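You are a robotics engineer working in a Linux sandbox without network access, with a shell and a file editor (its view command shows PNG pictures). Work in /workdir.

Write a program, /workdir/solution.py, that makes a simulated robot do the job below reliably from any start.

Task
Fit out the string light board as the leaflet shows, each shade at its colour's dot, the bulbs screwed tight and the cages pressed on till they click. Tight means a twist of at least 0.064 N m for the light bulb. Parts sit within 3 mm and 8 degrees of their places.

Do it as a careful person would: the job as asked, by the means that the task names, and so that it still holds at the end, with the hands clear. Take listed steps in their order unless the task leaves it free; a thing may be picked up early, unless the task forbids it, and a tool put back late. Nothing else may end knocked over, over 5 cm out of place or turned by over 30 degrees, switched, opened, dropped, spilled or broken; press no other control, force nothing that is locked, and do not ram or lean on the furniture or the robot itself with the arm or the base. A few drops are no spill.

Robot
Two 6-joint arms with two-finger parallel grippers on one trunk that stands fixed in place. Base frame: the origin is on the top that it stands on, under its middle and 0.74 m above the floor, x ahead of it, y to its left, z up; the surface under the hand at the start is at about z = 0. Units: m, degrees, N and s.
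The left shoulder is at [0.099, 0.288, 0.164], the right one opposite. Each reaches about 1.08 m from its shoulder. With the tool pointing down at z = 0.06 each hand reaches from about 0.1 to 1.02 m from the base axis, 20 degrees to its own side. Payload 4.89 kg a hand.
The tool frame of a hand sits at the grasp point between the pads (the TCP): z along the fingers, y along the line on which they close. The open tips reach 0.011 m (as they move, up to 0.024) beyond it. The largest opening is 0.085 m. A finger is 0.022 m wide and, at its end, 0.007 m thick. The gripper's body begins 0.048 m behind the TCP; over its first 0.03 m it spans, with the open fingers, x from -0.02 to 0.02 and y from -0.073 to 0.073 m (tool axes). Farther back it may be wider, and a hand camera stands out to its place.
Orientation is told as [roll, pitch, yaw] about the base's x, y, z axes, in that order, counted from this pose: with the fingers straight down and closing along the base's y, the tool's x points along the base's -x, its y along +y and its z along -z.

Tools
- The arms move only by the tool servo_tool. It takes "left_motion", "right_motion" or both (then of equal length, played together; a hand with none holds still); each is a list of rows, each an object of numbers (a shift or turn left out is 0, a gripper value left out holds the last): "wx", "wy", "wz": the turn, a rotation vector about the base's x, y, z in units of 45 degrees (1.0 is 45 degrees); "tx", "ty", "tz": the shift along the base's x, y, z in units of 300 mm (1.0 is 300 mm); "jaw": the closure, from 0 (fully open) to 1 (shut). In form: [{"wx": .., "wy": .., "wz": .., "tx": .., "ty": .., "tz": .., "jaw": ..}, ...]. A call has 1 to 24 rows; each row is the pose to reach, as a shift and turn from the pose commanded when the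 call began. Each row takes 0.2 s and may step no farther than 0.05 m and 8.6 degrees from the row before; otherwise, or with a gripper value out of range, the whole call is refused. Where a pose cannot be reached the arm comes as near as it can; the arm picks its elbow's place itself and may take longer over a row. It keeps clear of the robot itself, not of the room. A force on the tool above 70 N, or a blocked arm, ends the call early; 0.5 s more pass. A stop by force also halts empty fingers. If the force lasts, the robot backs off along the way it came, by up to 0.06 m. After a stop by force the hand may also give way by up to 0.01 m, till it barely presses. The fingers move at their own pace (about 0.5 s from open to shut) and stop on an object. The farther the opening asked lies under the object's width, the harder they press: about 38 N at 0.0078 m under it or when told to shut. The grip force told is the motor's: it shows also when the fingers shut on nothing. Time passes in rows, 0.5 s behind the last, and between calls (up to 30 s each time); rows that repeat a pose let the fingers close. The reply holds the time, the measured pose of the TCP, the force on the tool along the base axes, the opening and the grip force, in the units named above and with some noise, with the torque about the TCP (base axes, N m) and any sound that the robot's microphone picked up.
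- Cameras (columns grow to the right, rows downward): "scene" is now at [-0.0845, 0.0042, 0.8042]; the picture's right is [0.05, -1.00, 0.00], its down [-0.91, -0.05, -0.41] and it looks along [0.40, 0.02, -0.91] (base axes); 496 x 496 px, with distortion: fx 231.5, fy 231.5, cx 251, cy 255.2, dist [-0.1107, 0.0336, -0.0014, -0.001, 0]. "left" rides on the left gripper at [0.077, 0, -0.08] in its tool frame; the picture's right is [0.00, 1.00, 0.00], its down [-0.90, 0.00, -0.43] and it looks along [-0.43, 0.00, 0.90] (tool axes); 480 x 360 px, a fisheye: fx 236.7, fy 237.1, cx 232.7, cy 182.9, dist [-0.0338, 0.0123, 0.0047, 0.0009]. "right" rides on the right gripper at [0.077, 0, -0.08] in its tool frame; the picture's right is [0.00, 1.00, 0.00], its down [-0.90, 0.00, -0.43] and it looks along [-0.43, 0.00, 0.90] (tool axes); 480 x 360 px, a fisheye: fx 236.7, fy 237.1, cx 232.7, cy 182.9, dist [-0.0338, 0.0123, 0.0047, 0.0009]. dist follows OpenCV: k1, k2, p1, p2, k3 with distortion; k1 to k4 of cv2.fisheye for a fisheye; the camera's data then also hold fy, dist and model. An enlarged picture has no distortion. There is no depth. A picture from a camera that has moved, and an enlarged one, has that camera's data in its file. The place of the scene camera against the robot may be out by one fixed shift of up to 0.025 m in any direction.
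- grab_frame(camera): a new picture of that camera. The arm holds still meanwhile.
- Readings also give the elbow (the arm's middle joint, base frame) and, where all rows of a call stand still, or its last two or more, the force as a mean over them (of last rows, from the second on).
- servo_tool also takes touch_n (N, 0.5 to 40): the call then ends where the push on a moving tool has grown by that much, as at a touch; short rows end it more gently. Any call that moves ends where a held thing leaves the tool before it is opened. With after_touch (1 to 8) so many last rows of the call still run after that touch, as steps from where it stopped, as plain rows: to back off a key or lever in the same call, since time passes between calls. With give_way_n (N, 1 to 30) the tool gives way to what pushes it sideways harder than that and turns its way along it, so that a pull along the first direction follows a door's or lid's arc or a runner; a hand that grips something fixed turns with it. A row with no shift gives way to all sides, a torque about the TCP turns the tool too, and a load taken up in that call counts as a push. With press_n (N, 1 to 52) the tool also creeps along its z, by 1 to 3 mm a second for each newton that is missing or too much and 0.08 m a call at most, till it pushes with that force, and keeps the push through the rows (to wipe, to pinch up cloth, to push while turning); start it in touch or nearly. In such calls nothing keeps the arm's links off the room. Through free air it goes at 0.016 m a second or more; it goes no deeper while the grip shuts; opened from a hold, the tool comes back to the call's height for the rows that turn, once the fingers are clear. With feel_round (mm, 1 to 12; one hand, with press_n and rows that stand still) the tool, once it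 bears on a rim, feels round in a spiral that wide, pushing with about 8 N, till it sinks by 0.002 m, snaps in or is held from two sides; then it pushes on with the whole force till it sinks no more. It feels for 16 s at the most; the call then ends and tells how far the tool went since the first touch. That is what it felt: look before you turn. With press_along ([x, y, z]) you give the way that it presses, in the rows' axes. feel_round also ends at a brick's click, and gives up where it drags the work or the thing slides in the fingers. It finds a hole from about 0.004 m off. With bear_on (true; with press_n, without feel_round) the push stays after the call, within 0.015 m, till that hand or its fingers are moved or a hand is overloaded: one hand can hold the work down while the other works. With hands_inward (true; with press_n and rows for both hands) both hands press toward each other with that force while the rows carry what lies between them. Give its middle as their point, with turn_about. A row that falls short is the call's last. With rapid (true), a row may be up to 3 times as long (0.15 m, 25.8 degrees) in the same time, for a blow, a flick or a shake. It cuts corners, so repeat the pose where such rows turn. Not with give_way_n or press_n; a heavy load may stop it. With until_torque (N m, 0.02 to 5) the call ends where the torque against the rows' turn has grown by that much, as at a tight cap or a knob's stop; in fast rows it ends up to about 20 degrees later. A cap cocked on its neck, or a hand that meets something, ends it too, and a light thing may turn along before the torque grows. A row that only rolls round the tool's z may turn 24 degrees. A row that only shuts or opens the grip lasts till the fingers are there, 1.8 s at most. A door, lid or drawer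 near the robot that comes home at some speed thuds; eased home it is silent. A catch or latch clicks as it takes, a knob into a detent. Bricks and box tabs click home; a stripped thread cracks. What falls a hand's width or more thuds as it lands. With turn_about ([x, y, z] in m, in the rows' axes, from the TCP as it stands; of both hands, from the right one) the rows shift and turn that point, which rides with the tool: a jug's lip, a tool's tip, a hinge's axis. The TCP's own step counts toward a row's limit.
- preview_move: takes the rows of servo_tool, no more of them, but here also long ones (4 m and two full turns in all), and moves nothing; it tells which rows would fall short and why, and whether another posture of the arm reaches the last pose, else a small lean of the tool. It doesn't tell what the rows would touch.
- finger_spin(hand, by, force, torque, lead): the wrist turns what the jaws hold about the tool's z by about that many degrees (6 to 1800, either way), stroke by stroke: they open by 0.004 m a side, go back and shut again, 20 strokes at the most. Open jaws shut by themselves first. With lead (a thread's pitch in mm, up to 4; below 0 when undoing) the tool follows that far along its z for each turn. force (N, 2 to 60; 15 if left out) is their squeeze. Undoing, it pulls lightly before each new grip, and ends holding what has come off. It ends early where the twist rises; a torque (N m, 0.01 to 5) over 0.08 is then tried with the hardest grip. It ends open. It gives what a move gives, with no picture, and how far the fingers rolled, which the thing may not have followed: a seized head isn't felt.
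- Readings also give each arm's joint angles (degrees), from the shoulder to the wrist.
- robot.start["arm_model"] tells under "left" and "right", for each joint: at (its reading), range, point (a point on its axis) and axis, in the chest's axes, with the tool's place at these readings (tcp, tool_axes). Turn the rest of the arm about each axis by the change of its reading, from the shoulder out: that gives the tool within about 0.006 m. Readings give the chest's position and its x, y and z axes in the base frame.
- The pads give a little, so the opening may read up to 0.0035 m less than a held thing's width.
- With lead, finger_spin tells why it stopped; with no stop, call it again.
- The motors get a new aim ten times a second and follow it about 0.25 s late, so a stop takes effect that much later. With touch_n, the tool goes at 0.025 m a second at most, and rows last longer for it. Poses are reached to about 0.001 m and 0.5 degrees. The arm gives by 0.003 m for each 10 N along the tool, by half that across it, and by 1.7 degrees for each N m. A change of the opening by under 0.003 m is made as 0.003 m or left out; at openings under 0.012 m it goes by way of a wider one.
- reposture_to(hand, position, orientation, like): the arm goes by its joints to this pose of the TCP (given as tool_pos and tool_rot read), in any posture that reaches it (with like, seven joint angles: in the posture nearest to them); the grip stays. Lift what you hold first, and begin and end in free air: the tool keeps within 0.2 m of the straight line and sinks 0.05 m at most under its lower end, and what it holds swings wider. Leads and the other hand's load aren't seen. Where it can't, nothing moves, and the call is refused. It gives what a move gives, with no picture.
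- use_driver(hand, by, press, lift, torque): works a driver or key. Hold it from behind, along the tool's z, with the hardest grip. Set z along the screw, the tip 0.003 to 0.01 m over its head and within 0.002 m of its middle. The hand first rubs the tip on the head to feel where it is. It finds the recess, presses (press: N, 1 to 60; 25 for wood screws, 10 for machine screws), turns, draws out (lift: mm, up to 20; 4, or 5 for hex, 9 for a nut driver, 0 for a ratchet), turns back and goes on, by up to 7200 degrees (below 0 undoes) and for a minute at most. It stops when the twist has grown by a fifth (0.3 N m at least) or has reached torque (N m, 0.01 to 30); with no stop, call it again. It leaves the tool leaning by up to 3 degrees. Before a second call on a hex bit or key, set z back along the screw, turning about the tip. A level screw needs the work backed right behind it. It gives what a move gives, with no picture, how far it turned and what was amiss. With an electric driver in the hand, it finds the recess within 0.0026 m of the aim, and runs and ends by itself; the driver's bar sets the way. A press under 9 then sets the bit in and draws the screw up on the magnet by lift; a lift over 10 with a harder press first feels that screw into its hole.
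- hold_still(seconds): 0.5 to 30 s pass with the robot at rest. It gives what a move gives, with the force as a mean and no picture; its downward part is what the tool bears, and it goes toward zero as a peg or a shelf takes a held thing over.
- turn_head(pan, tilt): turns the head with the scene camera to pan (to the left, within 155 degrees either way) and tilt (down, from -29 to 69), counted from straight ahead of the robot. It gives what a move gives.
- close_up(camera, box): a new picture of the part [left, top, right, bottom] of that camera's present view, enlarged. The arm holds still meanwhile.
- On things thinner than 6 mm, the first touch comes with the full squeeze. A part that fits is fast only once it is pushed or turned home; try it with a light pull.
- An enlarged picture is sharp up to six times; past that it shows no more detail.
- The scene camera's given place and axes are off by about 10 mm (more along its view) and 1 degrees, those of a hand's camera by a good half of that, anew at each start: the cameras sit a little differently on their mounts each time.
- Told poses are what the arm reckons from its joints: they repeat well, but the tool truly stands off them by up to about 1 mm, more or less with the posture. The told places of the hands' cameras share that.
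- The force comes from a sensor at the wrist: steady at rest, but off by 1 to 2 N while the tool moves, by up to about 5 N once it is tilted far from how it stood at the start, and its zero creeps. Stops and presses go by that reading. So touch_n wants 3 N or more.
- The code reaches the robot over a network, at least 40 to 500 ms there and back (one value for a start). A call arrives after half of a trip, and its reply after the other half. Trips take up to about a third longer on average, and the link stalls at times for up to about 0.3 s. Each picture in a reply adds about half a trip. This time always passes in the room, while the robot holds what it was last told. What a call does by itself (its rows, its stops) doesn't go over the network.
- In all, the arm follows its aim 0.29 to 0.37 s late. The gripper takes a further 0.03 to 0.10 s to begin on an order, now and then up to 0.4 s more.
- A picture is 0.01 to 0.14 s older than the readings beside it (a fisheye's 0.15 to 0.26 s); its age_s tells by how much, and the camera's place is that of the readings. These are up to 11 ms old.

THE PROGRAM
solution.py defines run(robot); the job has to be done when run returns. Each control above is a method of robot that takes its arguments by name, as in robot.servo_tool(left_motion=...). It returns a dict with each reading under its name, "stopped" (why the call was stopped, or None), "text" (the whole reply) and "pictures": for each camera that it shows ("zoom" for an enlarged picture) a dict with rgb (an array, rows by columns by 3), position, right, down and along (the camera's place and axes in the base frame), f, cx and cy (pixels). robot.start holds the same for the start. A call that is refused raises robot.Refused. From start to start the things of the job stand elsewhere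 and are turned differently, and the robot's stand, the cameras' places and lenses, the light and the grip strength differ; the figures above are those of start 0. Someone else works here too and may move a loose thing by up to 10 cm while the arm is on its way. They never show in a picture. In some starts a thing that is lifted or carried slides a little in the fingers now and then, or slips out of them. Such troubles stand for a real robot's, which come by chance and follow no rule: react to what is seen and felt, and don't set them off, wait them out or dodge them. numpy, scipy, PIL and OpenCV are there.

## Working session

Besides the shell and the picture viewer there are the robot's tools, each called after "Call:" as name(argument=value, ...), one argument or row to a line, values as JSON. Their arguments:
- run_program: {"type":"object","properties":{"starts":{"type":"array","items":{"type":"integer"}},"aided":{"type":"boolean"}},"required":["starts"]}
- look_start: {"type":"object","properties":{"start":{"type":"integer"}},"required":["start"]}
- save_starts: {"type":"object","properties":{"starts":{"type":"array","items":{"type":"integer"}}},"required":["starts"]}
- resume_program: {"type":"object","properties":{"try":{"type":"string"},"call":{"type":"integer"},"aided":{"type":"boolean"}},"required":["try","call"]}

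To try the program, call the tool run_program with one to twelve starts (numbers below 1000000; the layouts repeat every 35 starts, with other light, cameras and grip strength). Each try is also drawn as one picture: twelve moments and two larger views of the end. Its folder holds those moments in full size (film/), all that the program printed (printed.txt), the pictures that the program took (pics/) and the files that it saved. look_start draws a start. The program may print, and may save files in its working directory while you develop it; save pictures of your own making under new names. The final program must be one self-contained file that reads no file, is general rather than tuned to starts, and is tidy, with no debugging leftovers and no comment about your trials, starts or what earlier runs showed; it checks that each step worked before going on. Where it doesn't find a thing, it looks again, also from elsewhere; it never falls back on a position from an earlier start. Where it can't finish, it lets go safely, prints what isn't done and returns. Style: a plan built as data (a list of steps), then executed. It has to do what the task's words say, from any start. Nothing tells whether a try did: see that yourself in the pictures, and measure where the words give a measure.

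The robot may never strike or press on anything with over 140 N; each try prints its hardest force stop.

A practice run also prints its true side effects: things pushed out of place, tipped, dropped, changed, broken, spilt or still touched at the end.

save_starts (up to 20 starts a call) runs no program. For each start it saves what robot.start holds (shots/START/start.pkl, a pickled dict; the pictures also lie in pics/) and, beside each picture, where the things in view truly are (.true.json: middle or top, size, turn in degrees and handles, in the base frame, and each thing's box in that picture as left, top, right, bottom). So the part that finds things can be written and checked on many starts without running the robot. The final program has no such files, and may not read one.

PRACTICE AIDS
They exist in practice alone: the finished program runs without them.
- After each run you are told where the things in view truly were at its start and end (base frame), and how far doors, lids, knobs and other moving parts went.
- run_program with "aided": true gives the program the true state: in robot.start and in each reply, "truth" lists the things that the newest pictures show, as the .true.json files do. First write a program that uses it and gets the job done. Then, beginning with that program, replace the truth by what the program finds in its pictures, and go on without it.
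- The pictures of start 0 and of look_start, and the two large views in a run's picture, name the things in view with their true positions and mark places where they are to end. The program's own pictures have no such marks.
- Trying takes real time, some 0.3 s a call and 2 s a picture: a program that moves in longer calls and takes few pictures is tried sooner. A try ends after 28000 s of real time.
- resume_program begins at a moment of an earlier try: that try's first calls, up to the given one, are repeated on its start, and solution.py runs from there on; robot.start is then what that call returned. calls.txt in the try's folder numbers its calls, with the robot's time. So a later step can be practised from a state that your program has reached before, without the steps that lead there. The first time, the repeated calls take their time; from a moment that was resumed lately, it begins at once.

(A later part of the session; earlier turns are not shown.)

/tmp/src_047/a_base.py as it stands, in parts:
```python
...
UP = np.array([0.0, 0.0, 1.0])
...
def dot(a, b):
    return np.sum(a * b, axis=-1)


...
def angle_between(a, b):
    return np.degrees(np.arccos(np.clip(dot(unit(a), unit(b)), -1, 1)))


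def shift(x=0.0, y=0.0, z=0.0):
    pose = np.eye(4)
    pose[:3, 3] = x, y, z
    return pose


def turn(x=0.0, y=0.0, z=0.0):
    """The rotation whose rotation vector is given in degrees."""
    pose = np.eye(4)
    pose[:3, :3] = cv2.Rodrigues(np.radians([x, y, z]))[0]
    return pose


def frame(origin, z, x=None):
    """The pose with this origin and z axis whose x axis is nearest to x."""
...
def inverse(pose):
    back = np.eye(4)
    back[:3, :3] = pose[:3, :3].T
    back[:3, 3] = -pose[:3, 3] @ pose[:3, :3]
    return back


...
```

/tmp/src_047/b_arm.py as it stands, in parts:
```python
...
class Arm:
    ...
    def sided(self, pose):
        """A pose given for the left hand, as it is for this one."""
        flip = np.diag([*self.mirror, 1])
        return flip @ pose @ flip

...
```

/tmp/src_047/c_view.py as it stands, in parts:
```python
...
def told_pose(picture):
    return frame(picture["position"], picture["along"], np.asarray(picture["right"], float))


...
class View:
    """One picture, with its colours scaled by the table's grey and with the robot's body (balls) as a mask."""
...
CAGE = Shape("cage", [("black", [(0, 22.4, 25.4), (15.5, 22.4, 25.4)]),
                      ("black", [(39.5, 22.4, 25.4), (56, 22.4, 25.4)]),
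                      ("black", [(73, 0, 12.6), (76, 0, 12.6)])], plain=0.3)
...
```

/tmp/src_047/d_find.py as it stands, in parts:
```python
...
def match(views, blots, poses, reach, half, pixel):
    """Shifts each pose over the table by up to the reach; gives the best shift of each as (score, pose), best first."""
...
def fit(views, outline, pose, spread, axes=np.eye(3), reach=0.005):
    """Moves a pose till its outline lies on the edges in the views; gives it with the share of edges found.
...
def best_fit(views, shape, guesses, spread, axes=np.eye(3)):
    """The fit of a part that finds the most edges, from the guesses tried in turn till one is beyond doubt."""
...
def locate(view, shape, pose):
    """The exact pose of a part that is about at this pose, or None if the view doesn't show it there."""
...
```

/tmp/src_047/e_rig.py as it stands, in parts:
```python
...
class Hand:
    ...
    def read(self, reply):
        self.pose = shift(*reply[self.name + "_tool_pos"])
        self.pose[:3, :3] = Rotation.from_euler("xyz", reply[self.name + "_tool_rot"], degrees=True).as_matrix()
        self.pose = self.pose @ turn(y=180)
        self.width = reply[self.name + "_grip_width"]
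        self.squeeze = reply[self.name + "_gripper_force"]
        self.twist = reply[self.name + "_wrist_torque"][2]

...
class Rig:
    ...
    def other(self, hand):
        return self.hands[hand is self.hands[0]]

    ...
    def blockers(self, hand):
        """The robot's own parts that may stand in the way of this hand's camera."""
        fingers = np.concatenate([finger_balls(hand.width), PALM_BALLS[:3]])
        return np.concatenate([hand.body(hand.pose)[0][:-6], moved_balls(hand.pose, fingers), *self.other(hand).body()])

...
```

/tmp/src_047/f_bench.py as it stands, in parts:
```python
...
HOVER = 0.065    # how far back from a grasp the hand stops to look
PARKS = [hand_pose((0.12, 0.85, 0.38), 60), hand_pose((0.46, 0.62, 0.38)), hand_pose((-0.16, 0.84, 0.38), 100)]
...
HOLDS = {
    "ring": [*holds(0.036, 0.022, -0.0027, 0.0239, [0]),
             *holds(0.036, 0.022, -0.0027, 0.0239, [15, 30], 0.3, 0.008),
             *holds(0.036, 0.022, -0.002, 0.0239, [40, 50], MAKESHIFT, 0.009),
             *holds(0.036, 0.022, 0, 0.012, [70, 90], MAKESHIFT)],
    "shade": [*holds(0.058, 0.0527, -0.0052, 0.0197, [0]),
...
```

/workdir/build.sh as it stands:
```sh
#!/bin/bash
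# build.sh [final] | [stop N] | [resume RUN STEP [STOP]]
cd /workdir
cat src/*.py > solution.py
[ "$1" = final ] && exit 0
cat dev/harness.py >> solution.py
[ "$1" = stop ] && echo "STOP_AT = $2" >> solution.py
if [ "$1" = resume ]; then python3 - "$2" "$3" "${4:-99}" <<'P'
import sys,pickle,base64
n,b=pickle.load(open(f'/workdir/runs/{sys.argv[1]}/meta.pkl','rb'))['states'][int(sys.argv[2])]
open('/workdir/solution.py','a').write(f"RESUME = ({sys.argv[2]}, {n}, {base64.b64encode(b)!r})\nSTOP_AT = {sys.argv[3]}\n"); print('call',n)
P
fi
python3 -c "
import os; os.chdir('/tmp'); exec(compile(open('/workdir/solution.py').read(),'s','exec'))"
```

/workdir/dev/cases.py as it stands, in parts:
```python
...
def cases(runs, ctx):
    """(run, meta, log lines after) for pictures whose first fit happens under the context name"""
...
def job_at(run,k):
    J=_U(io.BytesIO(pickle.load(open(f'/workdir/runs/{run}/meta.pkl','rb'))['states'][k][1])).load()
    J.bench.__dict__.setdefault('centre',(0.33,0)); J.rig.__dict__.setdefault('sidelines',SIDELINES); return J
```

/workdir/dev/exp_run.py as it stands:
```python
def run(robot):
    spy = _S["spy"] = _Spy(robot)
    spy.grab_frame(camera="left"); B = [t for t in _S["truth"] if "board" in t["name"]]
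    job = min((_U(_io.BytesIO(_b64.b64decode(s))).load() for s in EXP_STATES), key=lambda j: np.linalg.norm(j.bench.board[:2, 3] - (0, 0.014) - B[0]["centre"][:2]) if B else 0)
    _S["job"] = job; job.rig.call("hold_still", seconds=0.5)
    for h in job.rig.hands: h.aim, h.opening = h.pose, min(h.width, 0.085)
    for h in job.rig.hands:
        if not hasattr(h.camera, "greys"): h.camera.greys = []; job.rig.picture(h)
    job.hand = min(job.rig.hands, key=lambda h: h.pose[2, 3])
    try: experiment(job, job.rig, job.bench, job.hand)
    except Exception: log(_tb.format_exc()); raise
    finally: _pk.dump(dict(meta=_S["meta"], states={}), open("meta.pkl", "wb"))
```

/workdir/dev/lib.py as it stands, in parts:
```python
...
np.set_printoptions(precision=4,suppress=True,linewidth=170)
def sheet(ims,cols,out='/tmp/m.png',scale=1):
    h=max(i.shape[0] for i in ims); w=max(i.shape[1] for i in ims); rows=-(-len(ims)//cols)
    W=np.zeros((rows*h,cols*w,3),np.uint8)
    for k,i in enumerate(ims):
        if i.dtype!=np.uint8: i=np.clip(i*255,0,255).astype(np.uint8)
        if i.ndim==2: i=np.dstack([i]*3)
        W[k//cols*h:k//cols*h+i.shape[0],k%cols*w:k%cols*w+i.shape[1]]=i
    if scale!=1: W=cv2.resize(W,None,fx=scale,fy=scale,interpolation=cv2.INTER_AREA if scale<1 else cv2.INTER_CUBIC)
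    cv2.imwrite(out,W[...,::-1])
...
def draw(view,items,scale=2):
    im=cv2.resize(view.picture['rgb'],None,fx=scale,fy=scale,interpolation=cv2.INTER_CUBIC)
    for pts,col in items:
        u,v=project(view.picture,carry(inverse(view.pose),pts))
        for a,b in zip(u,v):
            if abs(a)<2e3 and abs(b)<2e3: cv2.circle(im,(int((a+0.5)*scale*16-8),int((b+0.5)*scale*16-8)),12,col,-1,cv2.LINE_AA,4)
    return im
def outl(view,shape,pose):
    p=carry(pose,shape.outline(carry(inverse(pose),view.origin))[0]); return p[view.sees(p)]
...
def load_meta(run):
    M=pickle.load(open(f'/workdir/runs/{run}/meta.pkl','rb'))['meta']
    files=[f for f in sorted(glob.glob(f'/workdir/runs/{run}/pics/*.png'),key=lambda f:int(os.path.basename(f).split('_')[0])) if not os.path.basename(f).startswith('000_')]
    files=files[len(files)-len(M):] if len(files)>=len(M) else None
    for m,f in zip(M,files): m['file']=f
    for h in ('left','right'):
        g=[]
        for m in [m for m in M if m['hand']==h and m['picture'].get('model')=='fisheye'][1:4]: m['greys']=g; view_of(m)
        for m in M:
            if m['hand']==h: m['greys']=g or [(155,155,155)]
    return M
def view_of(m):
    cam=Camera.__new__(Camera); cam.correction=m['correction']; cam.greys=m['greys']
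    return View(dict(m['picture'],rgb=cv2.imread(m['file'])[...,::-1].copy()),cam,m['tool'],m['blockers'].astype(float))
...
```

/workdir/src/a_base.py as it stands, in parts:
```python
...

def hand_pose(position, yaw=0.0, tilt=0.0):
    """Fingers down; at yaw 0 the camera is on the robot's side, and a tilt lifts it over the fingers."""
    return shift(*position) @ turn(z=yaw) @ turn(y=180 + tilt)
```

```bash
cd /workdir && ls runs/047_start48/pics/*.png | wc -l; ls runs/047_start48/pics/*.png | sort -t/ -k4 -n | tail -70 | xargs -n1 basename | tr '\n' ' '; cat tools/mont.py; tail -5 runs/047_start48/calls.txt
```

```text
145
470_zoom.png 472_zoom.png 480_zoom.png 490_zoom.png 491_zoom.png 533_zoom.png 535_zoom.png 542_zoom.png 550_zoom.png 551_zoom.png 597_zoom.png 599_zoom.png 606_zoom.png 614_zoom.png 615_zoom.png 669_zoom.png 674_zoom.png 681_zoom.png 687_zoom.png 688_zoom.png 696_zoom.png 703_zoom.png 714_zoom.png 721_zoom.png 722_zoom.png 729_zoom.png 737_zoom.png 744_zoom.png 746_zoom.png 748_zoom.png 755_zoom.png 757_zoom.png 759_zoom.png 762_zoom.png 764_zoom.png 777_zoom.png 779_zoom.png 781_zoom.png 790_zoom.png 792_zoom.png 800_zoom.png 812_zoom.png 818_zoom.png 819_zoom.png 827_zoom.png 835_zoom.png 846_zoom.png 852_zoom.png 853_zoom.png 860_zoom.png 868_zoom.png 879_zoom.png 882_right.png 884_right.png 886_right.png 888_right.png 890_right.png 892_right.png 895_left.png 897_left.png 899_left.png 901_left.png 904_left.png 906_left.png 908_zoom.png 910_zoom.png 921_zoom.png 929_zoom.png 942_zoom.png 950_zoom.png import sys
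from PIL import Image
def mont(files,cols,out,scale=1):
    ims=[Image.open(f).convert('RGB') for f in files]
    if scale!=1: ims=[m.resize((int(m.width*scale),int(m.height*scale)),Image.LANCZOS) for m in ims]
    w=max(m.width for m in ims);h=max(m.height for m in ims)
    rows=(len(ims)+cols-1)//cols
    W=Image.new('RGB',(w*cols,h*rows))
    for i,m in enumerate(ims): W.paste(m,(w*(i%cols),h*(i//cols)))
    W.save(out)
if __name__=='__main__':
    mont(sys.argv[4:],int(sys.argv[1]),sys.argv[3],float(sys.argv[2]))
888 1669.3 s servo_tool
889 1670.7 s servo_tool
890 1672.2 s servo_tool
891 1678.7 s servo_tool
892 1681.7 s servo_tool
```

View /workdir/runs/047_start48/film.png

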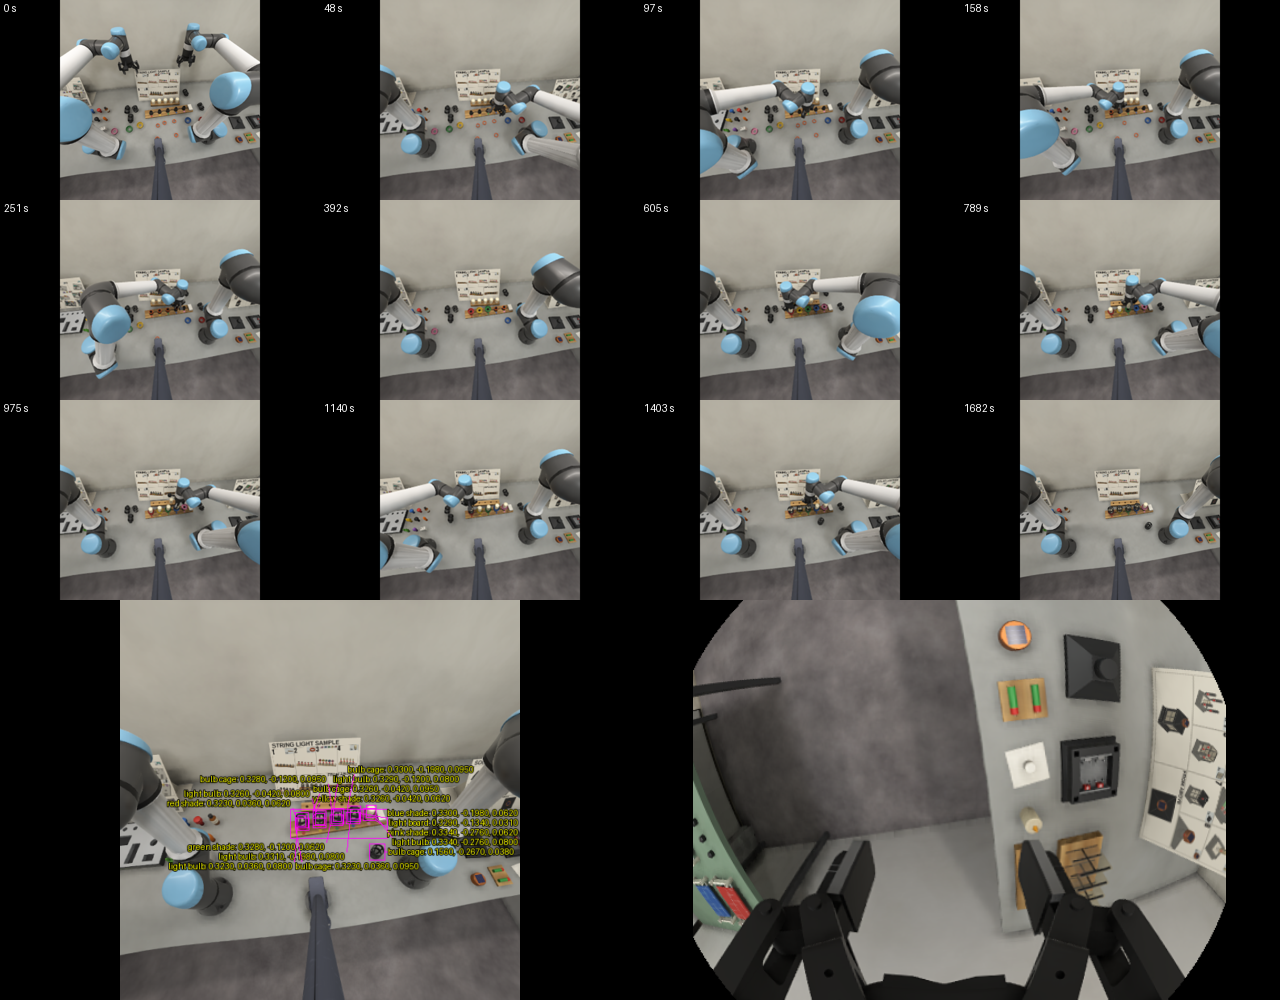

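```bash
cd /workdir && cat > tools/lab.py <<'E'
import sys,os,cv2,numpy as np,json
run,cols,size=sys.argv[1],int(sys.argv[2]),int(sys.argv[3]); lo,hi=int(sys.argv[4]),int(sys.argv[5])
import glob
fs=[f for f in sorted(glob.glob(f'/workdir/runs/{run}/pics/*.png'),key=lambda f:int(os.path.basename(f).split('_')[0])) if lo<=int(os.path.basename(f).split('_')[0])<=hi and ('zoom' in f or len(sys.argv)>6)]
W=np.zeros((-(-len(fs)//cols)*size,cols*size,3),np.uint8)
for k,f in enumerate(fs):
    im=cv2.imread(f); s=size/max(im.shape[:2]); im=cv2.resize(im,None,fx=s,fy=s,interpolation=cv2.INTER_AREA)
    c=json.load(open(f[:-4]+'.json')); t=os.path.basename(f).split('_')[0]+' '+','.join(f'{x*1e3:.0f}' for x in c['position'])
    cv2.putText(im,t,(3,13),0,0.42,(0,0,0),3); cv2.putText(im,t,(3,13),0,0.42,(0,255,255),1)
    W[k//cols*size:k//cols*size+im.shape[0],k%cols*size:k%cols*size+im.shape[1]]=im
cv2.imwrite('/tmp/m.png',W)
E
python3 tools/lab.py 047_start48 7 215 729 960
```

```text
(no output)
```

View /tmp/m.png

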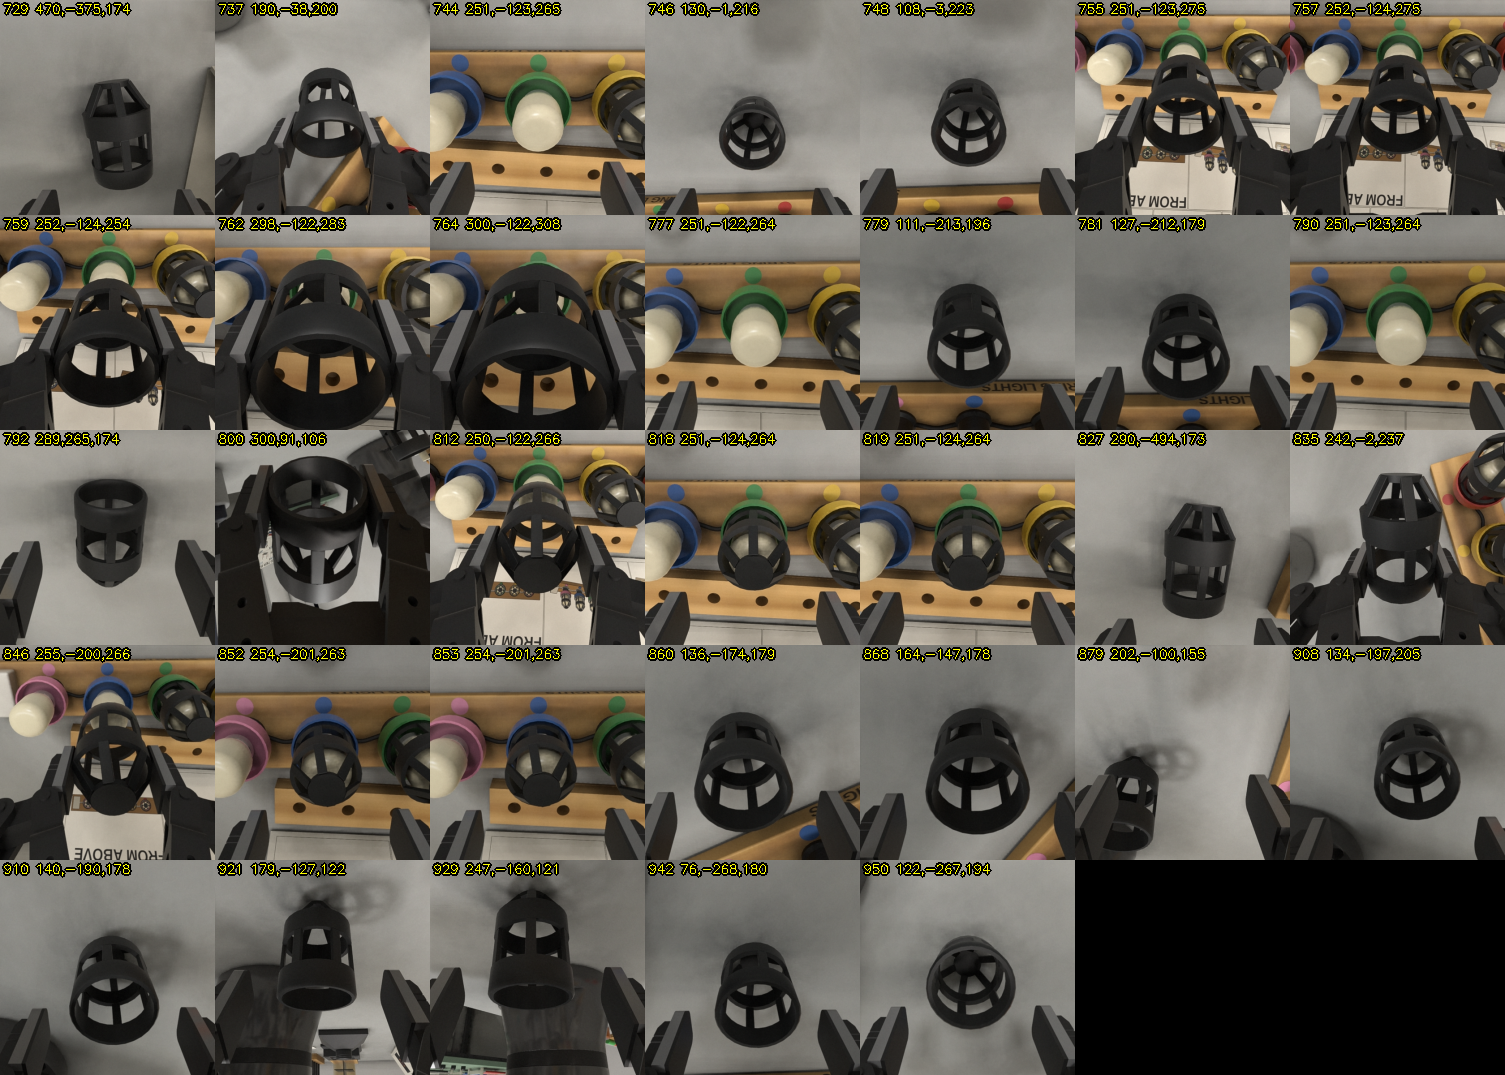

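```bash
cd /workdir && ls runs/047_start134/pics/*.png | xargs -n1 basename | sort -n | tail -75 | tr '\n' ' ' | sed 's/.png//g'; python3 tools/lab.py 047_start134 7 215 800 1000
```

```text
436_zoom 439_zoom 446_zoom 455_zoom 457_zoom 495_zoom 497_zoom 504_zoom 514_zoom 516_zoom 579_zoom 581_zoom 597_zoom 604_zoom 616_zoom 627_zoom 629_zoom 678_zoom 681_zoom 697_zoom 699_zoom 708_zoom 720_zoom 729_zoom 731_zoom 780_zoom 783_zoom 790_zoom 797_zoom 798_zoom 805_zoom 812_zoom 819_zoom 820_zoom 830_zoom 832_zoom 844_zoom 847_right 849_right 851_right 853_right 855_right 857_right 860_left 862_left 864_left 866_left 868_left 870_left 873_zoom 881_zoom 885_zoom 893_zoom 897_zoom 899_zoom 901_zoom 910_zoom 914_zoom 922_zoom 926_zoom 934_zoom 938_zoom 947_zoom 949_zoom 963_zoom 971_zoom 984_zoom 992_zoom 993_zoom 1000_zoom 1016_zoom 1025_zoom 1037_zoom 1045_zoom 1046_zoom 
```

View /tmp/m.png

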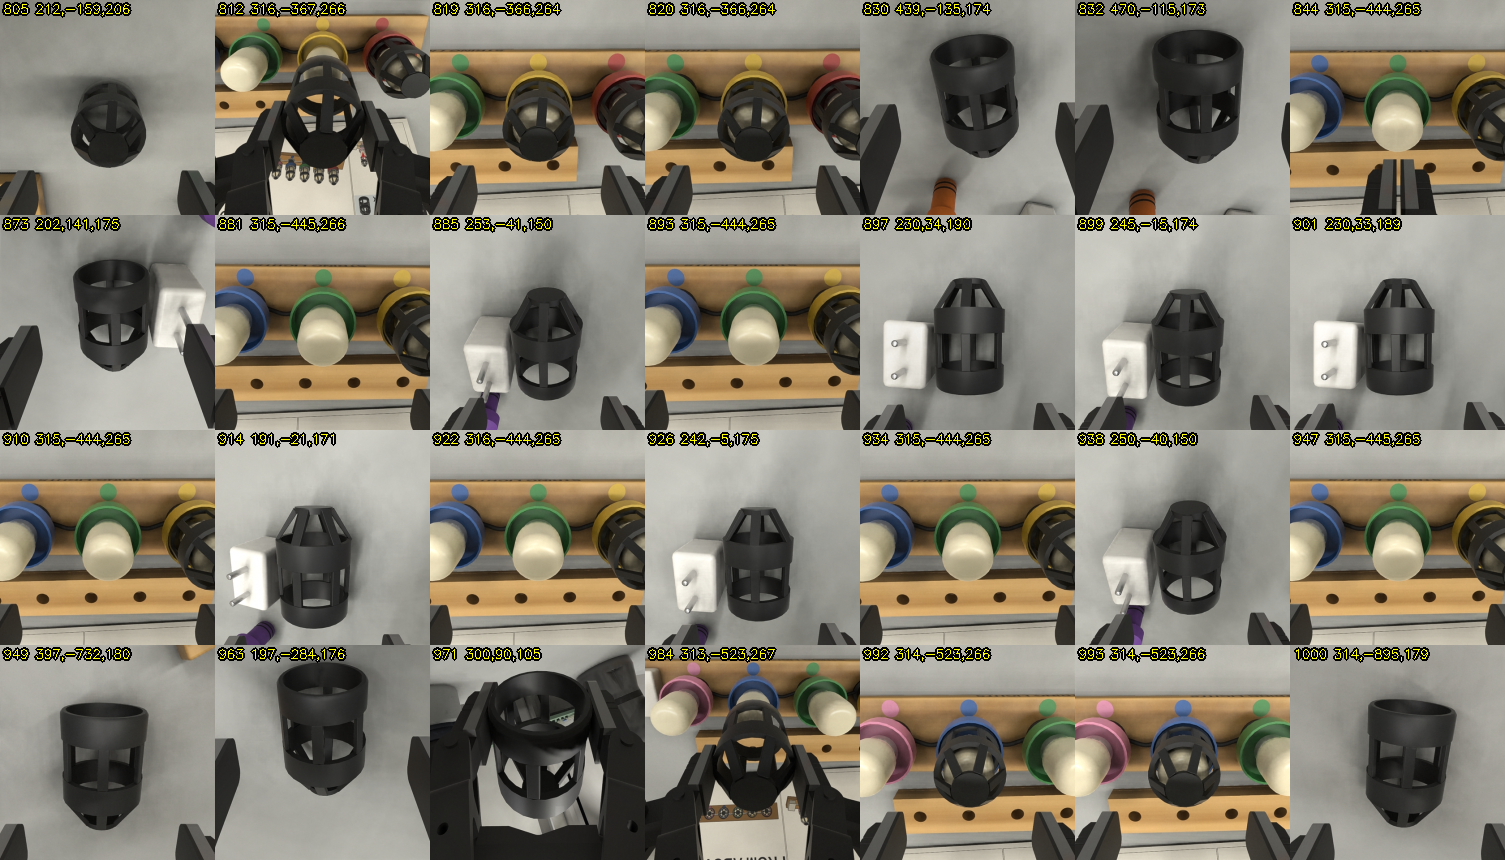

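```bash
cd /workdir && python3 tools/lab.py 047_start48 8 180 60 330 ; ./build.sh stop 10
```

```text
(no output)
```

Call:
run_program(
  starts=[48],
  aided=true,
)

```text
start 48: the program ran to its end; ended at 538 s after 287 calls; force stops 0; side effects: none; picture: runs/048_start48/film.png
truly, at the start (base frame, m): light board middle [0.332, -0.132, 0.031], turned -88.0 degrees; sealing ring middle [0.207, -0.011, 0.004], turned -10.0 degrees; red shade middle [0.205, -0.422, 0.009], turned 155.0 degrees; sealing ring middle [0.092, 0.005, 0.004], turned 61.0 degrees; yellow shade middle [0.226, 0.146, 0.009], turned -83.0 degrees; sealing ring middle [0.224, -0.073, 0.004], turned -97.0 degrees; green shade middle [0.2, 0.241, 0.009], turned -82.0 degrees; sealing ring middle [0.229, -0.164, 0.004], turned 145.0 degrees; blue shade middle [0.219, -0.29, 0.009], turned -108.0 degrees; sealing ring middle [0.103, -0.157, 0.004], turned -37.0 degrees; pink shade middle [0.193, 0.372, 0.009], turned -68.0 degrees; light bulb middle [0.433, 0.008, 0.044], turned -93.0 degrees; bulb cage middle [0.29, 0.229, 0.025], turned -179.0 degrees; light bulb middle [0.43, -0.05, 0.044], turned -93.0 degrees; bulb cage middle [0.394, 0.265, 0.025], turned -2.0 degrees; light bulb middle [0.428, -0.108, 0.044], turned -93.0 degrees
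truly, at the end (base frame, m): light board middle [0.332, -0.132, 0.031], turned -88.0 degrees; sealing ring middle [0.329, -0.041, 0.049], turned 29.0 degrees; red shade middle [0.326, 0.037, 0.062], turned 156.0 degrees; yellow shade middle [0.328, -0.041, 0.062], turned -93.0 degrees; sealing ring middle [0.331, -0.117, 0.049], turned -92.0 degrees; green shade middle [0.331, -0.118, 0.062], turned -81.0 degrees; sealing ring middle [0.326, 0.036, 0.049], turned -43.0 degrees; blue shade middle [0.334, -0.197, 0.062], turned 172.0 degrees; sealing ring middle [0.334, -0.196, 0.049], turned -31.0 degrees; pink shade middle [0.337, -0.274, 0.062], turned 17.0 degrees; light bulb middle [0.433, 0.008, 0.044], turned -93.0 degrees; bulb cage middle [0.29, 0.229, 0.025], turned -179.0 degrees; light bulb middle [0.43, -0.05, 0.044], turned -93.0 degrees; bulb cage middle [0.394, 0.265, 0.025], turned -2.0 degrees; light bulb middle [0.428, -0.108, 0.044], turned -93.0 degrees; bulb cage middle [0.386, 0.186, 0.038], turned -85.0 degrees
put_on: the left arm can't make way
put_on: the left arm can't make way
The board is fitted out.
calls 287 t 538 pics 64 cpu 43
```

```bash
cd /workdir && grep -n -B9 -A22 "SETBACK" runs/048_start48/log.txt | cut -c1-150 | sed -n 1,62p
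```

```text
454- 250  444.1        fit shade sup0.77 at(190.7,369.5,9.1) tilt179.7 moved(-0.1,0.0,-0.0) err(-2.3,-2.5,0.1) tilt0 yaw-68.0
455- 250  444.1      pick right part(190,370,9) tilt30 gap26.5 open76 cost0.2 cpu0.1
456- 251  445.3      . R 1r (225.3,359.0,81.1) (0,-30,160) w76.8 g0.0 F(-1.2,0.9,1.3) Tz0.060   
457- 251  445.3      close_on 
458- 252  446.1        . R 1r (224.2,357.9,79.9) (0,-30,160) w76.8 g0.0 F(-1.2,0.9,1.6) Tz0.050   
459- 253  449.4        . R 2r (193.4,369.1,23.8) (0,-30,160) w76.8 g0.1 F(-0.3,0.6,1.2) Tz0.050 {'touch_n': 6}  
460- 254  450.8        . R 3r (193.7,369.0,24.7) (-0,-30,160) w56.0 g17.6 F(-1.1,0.8,1.7) Tz0.050   
461- 255  452.2      . R 4r (215.0,360.9,62.9) (0,-30,160) w56.0 g17.9 F(-1.5,0.9,0.3) Tz0.050   
462- 255  452.2    line_up 
463: 255  452.2      SETBACK the left arm can't make way
464- 255  452.2  recover 
465- 256  454.1    . R 6r (238.2,352.9,105.8) (0,-30,160) w56.0 g17.6 F(-0.7,0.8,0.3) Tz0.050   
466- 256  454.1  put_on pink 4
467- 256  454.1    line_up 
468: 256  454.1      SETBACK the left arm can't make way
469- 256  454.1  recover 
470- 257  456.9    . R 6r (261.8,344.0,149.8) (0,-30,160) w56.0 g18.1 F(-0.4,1.2,0.0) Tz0.090   
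471- 257  456.9    stand_clear 
472- 257  456.9      put_down 
473- 258  460.3        . R 10r (153.4,180.1,65.2) (0,-30,180) w56.0 g17.4 F(-0.3,1.4,0.7) Tz0.120   
474- 259  462.5        . R 1r (153.3,180.1,26.2) (0,-30,180) w56.0 g18.0 F(-0.8,1.1,0.4) Tz0.110 {'touch_n': 4}  
475- 259  462.5        let_go 
476- 260  464.0          . R 3r (153.3,180.2,26.2) (0,-30,-180) w70.4 g0.1 F(-0.8,1.2,1.1) Tz0.120   
477- 261  465.0          . R 2r (169.1,180.1,52.1) (0,-30,-180) w70.4 g0.0 F(-0.6,1.0,0.4) Tz0.080   
478- 262  471.9      . R 24r (301.1,-217.6,281.7) (5,4,51) w70.4 g0.0 F(-0.3,0.2,0.4) Tz0.000   
479- 263  477.3      . R 24r (119.6,-850.1,380.1) (0,0,-60) w70.4 g0.1 F(-0.2,-0.3,0.0) Tz0.000   
480- 263  477.3  put_on pink 4
481- 263  477.3    inspect 
482- 264  483.7      . L 24r (440.1,299.9,299.8) (-0,-0,0) w71.2 g0.1 F(0.1,0.7,0.1) Tz0.030   
483- 265  488.6      . L 21r (337.1,-274.2,120.0) (-0,-0,2) w71.2 g0.0 F(0.1,0.7,0.4) Tz0.030   
484- 266  488.6      fit board sup0.99 moved(0.2,0.3) 0.02deg
485- 266  488.6    sits pink 4
486- 266  488.6      fit shade sup0.00 at(337.4,-274.1,63.1) tilt0.0 moved(0.0,0.0,1.4) err(3.4,-77.1,1.1) tilt0 yaw172.0
487- 266  488.6    -> False
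488- 266  488.6    perched pink 4
489- 266  488.6      fit shade sup0.01 at(337.3,-274.0,69.0) tilt24.8 moved(-0.1,0.0,7.2) err(3.3,-77.0,7.0) tilt0 yaw172.0
490- 266  488.6    -> False
```

```bash
cd /workdir && cat >> dev/cases.py <<'E'
import json
def bare_view(run,n,ref,name,width=0.069):
    """A view from a run without harness; the camera data come from a Job of the same start."""
    f=glob.glob(f'/workdir/runs/{run}/pics/{n:03d}_*.png')[0]; c=json.load(open(f[:-4]+'.json')); c['rgb']=cv2.imread(f)[...,::-1].copy()
    h=ref.rig.hands[name=='right']; o=ref.rig.other(h); o.aim=o.arm.sided(PARKS[0])
    h.pose=h.aim=told_pose(c)@inverse(h.camera.mount); h.width=h.opening=width
    return View(c,h.camera,h.pose,ref.rig.blockers(h))
E
cat > /tmp/u1.py <<'E'
exec(open('/workdir/dev/lib.py').read()); exec(open('/workdir/dev/cases.py').read())
J=job_at('048_start48',9); ims=[]
for n,p in ((746,(0.21,0)),(748,(0.21,0)),(779,(0.21,-0.21)),(781,(0.21,-0.21)),(860,(0.21,-0.21)),(868,(0.2,-0.21)),(908,(0.156,-0.267)),(910,(0.156,-0.267)),(921,(0.156,-0.267)),(929,(0.156,-0.267)),(942,(0.156,-0.267)),(950,(0.156,-0.267))):
    v=bare_view('047_start48',n,J,'right')
    down=max((match([v],CAGE.blots,[frame((*p,0.038),-UP)],0.07,0.09,0.002)[0],),key=lambda x:x[0])
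    P,s=best_fit([v],CAGE,[down[1]],(0.008,0.008,0.004,12,12,12))
    L=locate(v,CAGE,shift(*P[:2,3],0.038))
    sl=0 if L is None else fit([v],CAGE.outline,L,(0.001,0.001,0.001,1,1,1))[1]
    print(n,f'down {down[0]:.2f} sup {s:.2f}',P[:3,3].round(3),round(angle_between(P[:3,2],UP)),'| locate',None if L is None else (L[:3,3].round(3),round(angle_between(L[:3,2],UP)),round(sl,2)))
    ims.append(cv2.resize(draw(v,[(outl(v,CAGE,P),(0,255,0))]+([] if L is None else [(outl(v,CAGE,L),(255,0,0))]),1),(250,250)))
sheet(ims,6)
E
python3 /tmp/u1.py
```

```text
746 down 0.74 sup 0.28 [ 0.181 -0.006  0.039] 174 | locate (array([ 0.186, -0.003,  0.036]), 180, np.float64(0.8))
748 down 0.74 sup 0.75 [ 0.186 -0.002  0.036] 180 | locate (array([ 0.186, -0.002,  0.036]), 180, np.float64(0.73))
779 down 0.73 sup 0.80 [ 0.216 -0.2    0.032] 180 | locate (array([ 0.217, -0.2  ,  0.043]), 5, np.float64(0.37))
781 down 0.72 sup 0.79 [ 0.215 -0.2    0.031] 180 | locate (array([ 0.215, -0.2  ,  0.031]), 180, np.float64(0.79))
860 down 0.73 sup 0.81 [ 0.218 -0.208  0.031] 180 | locate (array([ 0.219, -0.209,  0.044]), 3, np.float64(0.4))
868 down 0.79 sup 0.77 [ 0.217 -0.217  0.031] 179 | locate (array([ 0.218, -0.218,  0.044]), 3, np.float64(0.39))
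908 down 0.80 sup 0.80 [ 0.166 -0.275  0.031] 179 | locate (array([ 0.166, -0.282,  0.038]), 0, np.float64(0.36))
910 down 0.76 sup 0.83 [ 0.166 -0.275  0.031] 179 | locate (array([ 0.166, -0.276,  0.044]), 4, np.float64(0.42))
921 down 0.67 sup 0.59 [ 0.155 -0.268  0.038] 180 | locate (array([ 0.155, -0.268,  0.038]), 180, np.float64(0.59))
929 down 0.84 sup 0.66 [ 0.154 -0.269  0.038] 179 | locate (array([ 0.154, -0.269,  0.038]), 179, np.float64(0.68))
942 down 0.77 sup 0.81 [ 0.168 -0.258  0.031] 180 | locate (array([ 0.168, -0.258,  0.044]), 3, np.float64(0.39))
950 down 0.74 sup 0.74 [ 0.165 -0.258  0.028] 180 | locate (array([ 0.165, -0.258,  0.047]), 1, np.float64(0.82))
```

View /tmp/m.png

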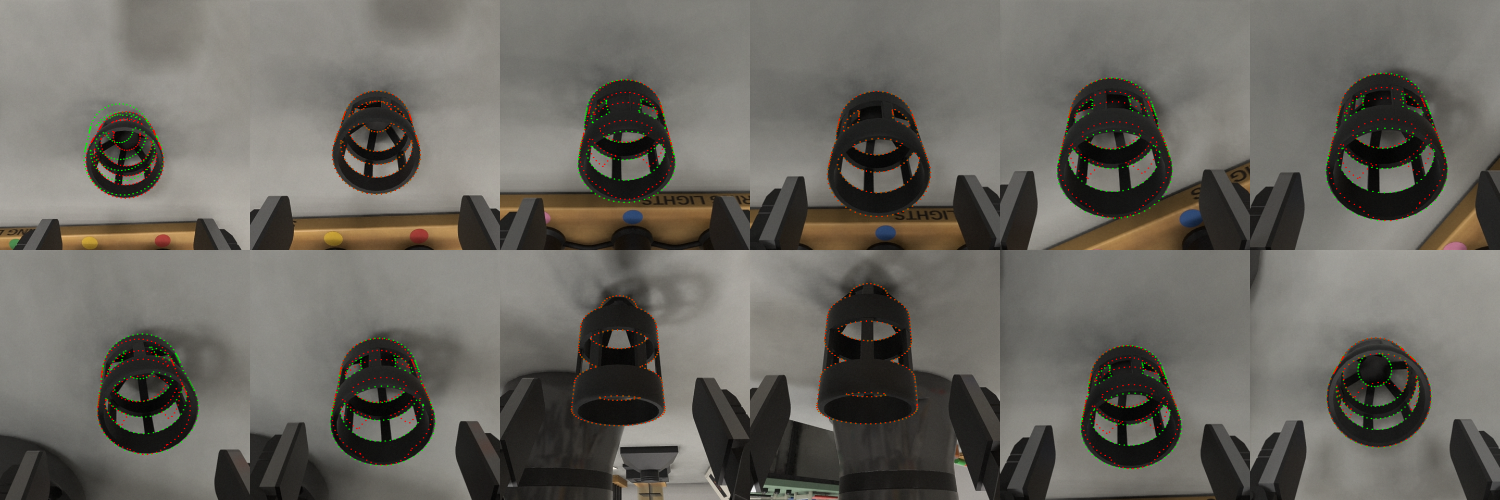

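```bash
cd /workdir && cat exp.sh; cat > /tmp/u2.py <<'E'
exec(open('/workdir/dev/lib.py').read()); exec(open('/workdir/dev/cases.py').read())
J=job_at('048_start48',9)
for h in J.rig.hands: print(h.name,h.camera.correction[:3,3])
for n,p in ((779,(0.21,-0.21)),(860,(0.21,-0.21)),(868,(0.2,-0.21)),(908,(0.156,-0.267)),(910,(0.156,-0.267)),(921,(0.156,-0.267)),(929,(0.156,-0.267)),(942,(0.156,-0.267)),(950,(0.156,-0.267))):
  for name in ('left','right'):
    v=bare_view('047_start48',n,J,name)
    down=match([v],CAGE.blots,[frame((*p,0.038),-UP)],0.07,0.09,0.002)[0]
    P,s=best_fit([v],CAGE,[down[1]],(0.008,0.008,0.004,12,12,12))
    L=locate(v,CAGE,shift(*P[:2,3],0.038))
    print(n,name,f'sup {s:.2f}',P[:3,3].round(3),'| locate',None if L is None else (L[:3,3].round(3),round(angle_between(L[:3,2],UP))),'tool tilt',round(angle_between(v.tool[:3,2],-UP)),(v.tool@shift(z=HOVER))[:3,3].round(3))
E
python3 /tmp/u2.py
```

```text
#!/bin/bash
# exp.sh FILE RUN:STEP ...   embeds the job states of those runs; the one whose camera fits the start is used
cd /workdir
cat src/*.py dev/harness.py > solution.py
f=$1; shift
python3 - "$@" <<'P'
import sys,pickle,base64
S=[]
for a in sys.argv[1:]:
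    r,k=a.split(':'); S.append(base64.b64encode(pickle.load(open(f'/workdir/runs/{r}/meta.pkl','rb'))['states'][int(k)][1]))
open('/workdir/solution.py','a').write(f"EXP_STATES = {S!r}\n")
P
cat dev/exp_run.py $f >> solution.py
python3 -c "
import os; os.chdir('/tmp'); exec(compile(open('/workdir/solution.py').read(),'s','exec'))"
left [-0.0052 -0.0035 -0.0079]
right [0.0026 0.0031 0.002 ]
779 left sup 0.80 [ 0.205 -0.21   0.036] | locate (array([ 0.205, -0.21 ,  0.036]), 180) tool tilt 8 [ 0.207 -0.211  0.063]
779 right sup 0.80 [ 0.216 -0.2    0.032] | locate (array([ 0.217, -0.2  ,  0.043]), 5) tool tilt 8 [ 0.208 -0.209  0.062]
860 left sup 0.83 [ 0.205 -0.212  0.036] | locate (array([ 0.205, -0.212,  0.036]), 180) tool tilt 0 [ 0.205 -0.211  0.035]
860 right sup 0.81 [ 0.218 -0.208  0.031] | locate (array([ 0.219, -0.209,  0.044]), 3) tool tilt 0 [ 0.206 -0.21   0.034]
868 left sup 0.81 [ 0.204 -0.213  0.036] | locate (array([ 0.216, -0.222,  0.025]), 90) tool tilt 0 [ 0.205 -0.213  0.034]
868 right sup 0.77 [ 0.217 -0.217  0.031] | locate (array([ 0.218, -0.218,  0.044]), 3) tool tilt 0 [ 0.207 -0.213  0.033]
908 left sup 0.78 [ 0.155 -0.267  0.036] | locate (array([ 0.155, -0.267,  0.036]), 180) tool tilt 0 [ 0.146 -0.274  0.06 ]
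908 right sup 0.80 [ 0.166 -0.275  0.031] | locate (array([ 0.166, -0.282,  0.038]), 0) tool tilt 0 [ 0.148 -0.274  0.06 ]
910 left sup 0.85 [ 0.155 -0.266  0.036] | locate (array([ 0.155, -0.266,  0.036]), 180) tool tilt 0 [ 0.154 -0.267  0.034]
910 right sup 0.83 [ 0.166 -0.275  0.031] | locate (array([ 0.166, -0.276,  0.044]), 4) tool tilt 1 [ 0.156 -0.267  0.033]
921 left sup 0.60 [ 0.148 -0.255  0.038] | locate (array([ 0.148, -0.255,  0.038]), 180) tool tilt 30 [ 0.154 -0.264  0.035]
921 right sup 0.59 [ 0.155 -0.268  0.038] | locate (array([ 0.155, -0.268,  0.038]), 180) tool tilt 30 [ 0.156 -0.266  0.034]
929 left sup 0.71 [ 0.155 -0.254  0.038] | locate (array([ 0.155, -0.254,  0.037]), 179) tool tilt 31 [ 0.156 -0.267  0.036]
929 right sup 0.66 [ 0.154 -0.269  0.038] | locate (array([ 0.154, -0.269,  0.038]), 179) tool tilt 31 [ 0.157 -0.269  0.036]
942 left sup 0.81 [ 0.157 -0.267  0.037] | locate (array([ 0.157, -0.267,  0.037]), 180) tool tilt 0 [ 0.155 -0.269  0.036]
942 right sup 0.81 [ 0.168 -0.258  0.031] | locate (array([ 0.168, -0.258,  0.044]), 3) tool tilt 0 [ 0.155 -0.268  0.035]
950 left sup 0.75 [ 0.156 -0.267  0.036] | locate (array([ 0.156, -0.267,  0.036]), 180) tool tilt 15 [ 0.159 -0.268  0.035]
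950 right sup 0.74 [ 0.165 -0.258  0.028] | locate (array([ 0.165, -0.258,  0.047]), 1) tool tilt 15 [ 0.16  -0.266  0.034]
```

```bash
cd /workdir && cat > /tmp/u3.py <<'E'
exec(open('/workdir/dev/lib.py').read()); exec(open('/workdir/dev/cases.py').read())
from collections import defaultdict
S=defaultdict(list)
for d in sorted(glob.glob('runs/03[47]_start*')+glob.glob('runs/04[15]_start*')):
    if not os.path.exists(d+'/log.txt'): continue
    L=open(d+'/log.txt').read().split('\n')
    for i,l in enumerate(L):
        if l.rstrip().endswith('sight_load') or l.rstrip().endswith('sight_part'):
            fits=[]
            for m in L[i+1:i+6]:
                x=re.search(r'fit (ring|shade|bulb|cage) sup([\d.]+)',m)
                if not x: break
                fits.append((x[1],float(x[2])))
            if not fits: continue
            g=re.search(r'grasp \([^)]*\) \([^,]*,[^,]*,([^)]*)\)',L[i+1+len(fits)])
            mode=l.split()[-1]+('' if not g else ' top' if float(g[1])<-0.8 else ' side')
            S[(fits[0][0],mode)].append((max(f[1] for f in fits),d[5:],l.split()[0],len(fits)))
for k,v in sorted(S.items()):
    s=np.array([x[0] for x in v]); print(k,len(s),np.percentile(s,[0,2,10,50,90]).round(2),[x[1:] for x in sorted(v)[:2]])
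E
python3 /tmp/u3.py; cat dev/exp_run.py
```

```text
('bulb', 'sight_load') 2 [0.12 0.12 0.14 0.22 0.3 ] [('034_start108', '494', 1), ('041_start57', '476', 1)]
('bulb', 'sight_load side') 39 [0.56 0.59 0.76 0.97 0.98] [('037_start22', '406', 1), ('034_start124', '515', 1)]
('bulb', 'sight_load top') 174 [0.62 0.64 0.69 0.79 0.88] [('041_start57', '278', 1), ('045_start64', '370', 1)]
('bulb', 'sight_part') 202 [0.65 0.75 0.93 0.99 1.  ] [('037_start157', '550', 2), ('037_start22', '572', 2)]
('cage', 'sight_load') 2 [0.12 0.12 0.13 0.17 0.21] [('041_start25', '587', 1), ('041_start25', '620', 1)]
('cage', 'sight_load side') 140 [0.49 0.54 0.58 0.64 0.72] [('034_start115', '680', 1), ('034_start120', '743', 1)]
('cage', 'sight_load top') 174 [0.56 0.58 0.62 0.68 0.72] [('041_start27', '682', 1), ('037_start156', '680', 1)]
('cage', 'sight_part') 185 [0.24 0.49 0.6  0.7  0.75] [('041_start25', '734', 4), ('037_start158', '642', 4)]
('ring', 'sight_load top') 175 [0.6  0.64 0.71 0.93 0.99] [('034_start110', '73', 1), ('034_start124', '112', 1)]
('ring', 'sight_part') 200 [0.   0.   0.99 1.   1.  ] [('034_start111', '115', 3), ('034_start117', '142', 3)]
('shade', 'sight_load top') 177 [0.6  0.75 0.85 0.93 0.97] [('037_start20', '248', 1), ('041_start28', '232', 1)]
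('shade', 'sight_part') 179 [0.   0.89 0.92 0.96 0.99] [('034_start109', '197', 3), ('034_start119', '242', 1)]
def run(robot):
    spy = _S["spy"] = _Spy(robot)
    spy.grab_frame(camera="left"); B = [t for t in _S["truth"] if "board" in t["name"]]
    job = min((_U(_io.BytesIO(_b64.b64decode(s))).load() for s in EXP_STATES), key=lambda j: np.linalg.norm(j.bench.board[:2, 3] - (0, 0.014) - B[0]["centre"][:2]) if B else 0)
    _S["job"] = job; job.rig.call("hold_still", seconds=0.5)
    for h in job.rig.hands: h.aim, h.opening = h.pose, min(h.width, 0.085)
    for h in job.rig.hands:
        if not hasattr(h.camera, "greys"): h.camera.greys = []; job.rig.picture(h)
    job.hand = min(job.rig.hands, key=lambda h: h.pose[2, 3])
    try: experiment(job, job.rig, job.bench, job.hand)
    except Exception: log(_tb.format_exc()); raise
    finally: _pk.dump(dict(meta=_S["meta"], states={}), open("meta.pkl", "wb"))
```

```bash
cd /workdir && cat > /tmp/u4.py <<'E'
exec(open('/workdir/dev/lib.py').read()); exec(open('/workdir/dev/cases.py').read())
import time
C=[]
for run,n in (('034_start108',494),('041_start57',476),('041_start25',587),('041_start25',620)):
    m=[m for m in load_meta(run) if m['n']==n][0]; name,g,_=m['fits'][0]
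    C.append((run,view_of(m),BYNAME[name],m['tool'],inverse(m['tool'])@g))
J=job_at('048_start48',9); v=bare_view('047_start48',737,J,'right',0.05)
for h in HOLDS['cage'][1:7]:
    if abs(h.grasp[2,2])<0.1 and h.grasp[0,2]>0: C.append(('48',v,CAGE,v.tool,h.grasp)); break
ims=[]
for run,v,shape,tool,grasp in C:
    t=time.process_time()
    middle,axis=grasp[:3,3],grasp[:3,2]
    pads=shift(*middle+axis*dot((0,0,0.008)-middle,axis))
    guesses=[tool@shift(z=slid)@pads@turn(y=sw)@inverse(pads)@grasp for sw in sorted(range(-84,85,12),key=abs) for slid in (0,0.005)]
    P,s=best_fit([v],shape,guesses,(0.002,0.002,0.002,1.5,8,1.5),tool[:3,:3])
    G=inverse(tool)@P
    print(run,f'{s:.2f}',grasp[:3,3].round(3),grasp[:3,2].round(2),'->',G[:3,3].round(3),G[:3,2].round(2),f'{time.process_time()-t:.1f}s')
    ims.append(cv2.resize(draw(v,[(outl(v,shape,P),(0,255,0)),(outl(v,shape,tool@grasp),(255,0,0))],1),(300,300)))
sheet(ims,5)
E
python3 /tmp/u4.py
```

```text
034_start108 0.32 [-0.034 -0.     0.013] [-1. -0. -0.] -> [-0.033  0.     0.025] [-0.98 -0.    0.19] 0.6s
041_start57 0.52 [-0.033  0.     0.013] [-1.  0.  0.] -> [-0.026 -0.     0.032] [-0.81 -0.    0.59] 0.6s
041_start25 0.21 [-0.028  0.     0.005] [-1.  0.  0.] -> [-0.003 -0.001 -0.018] [-0.17  0.   -0.99] 0.7s
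041_start25 0.32 [-0.029  0.     0.004] [-1. -0. -0.] -> [-0.015 -0.     0.033] [-0.48 -0.    0.88] 0.7s
48 0.68 [0.028 0.    0.004] [1. 0. 0.] -> [ 0.012 -0.001  0.032] [ 0.27 -0.02  0.96] 0.4s
```

View /tmp/m.png

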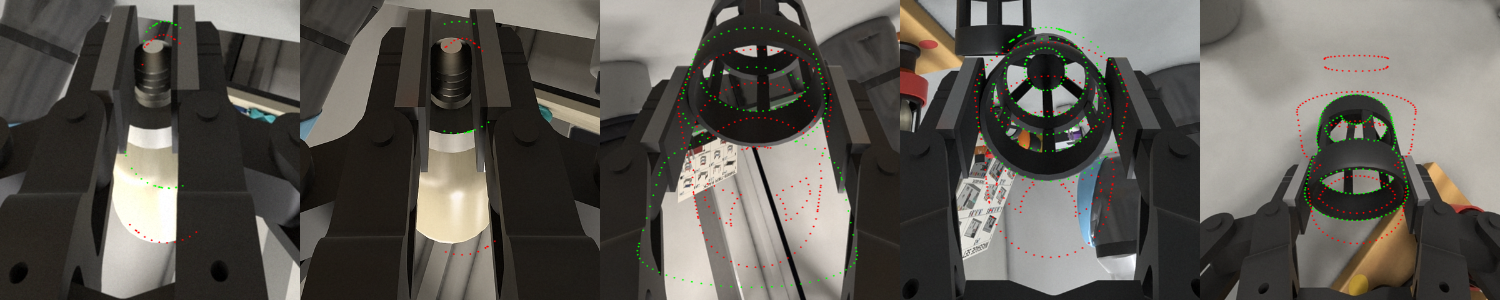

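```bash
cd /workdir && sed -i 's/range(-84,85,12),key=abs) for slid in (0,0.005)/range(-144,145,12),key=abs) for slid in (0,0.005,0.01)/; s/^for run,v,shape,tool,grasp in C:/for run,v,shape,tool,grasp in C[2:]:/' /tmp/u4.py && python3 /tmp/u4.py
```

```text
041_start25 0.60 [-0.028  0.     0.005] [-1.  0.  0.] -> [ 0.005 -0.     0.044] [ 0.   -0.02  1.  ] 1.4s
041_start25 0.40 [-0.029  0.     0.004] [-1. -0. -0.] -> [-0.02  -0.001  0.037] [-0.49  0.01  0.87] 2.0s
48 0.68 [0.028 0.    0.004] [1. 0. 0.] -> [ 0.012 -0.001  0.032] [ 0.27 -0.02  0.96] 0.8s
```

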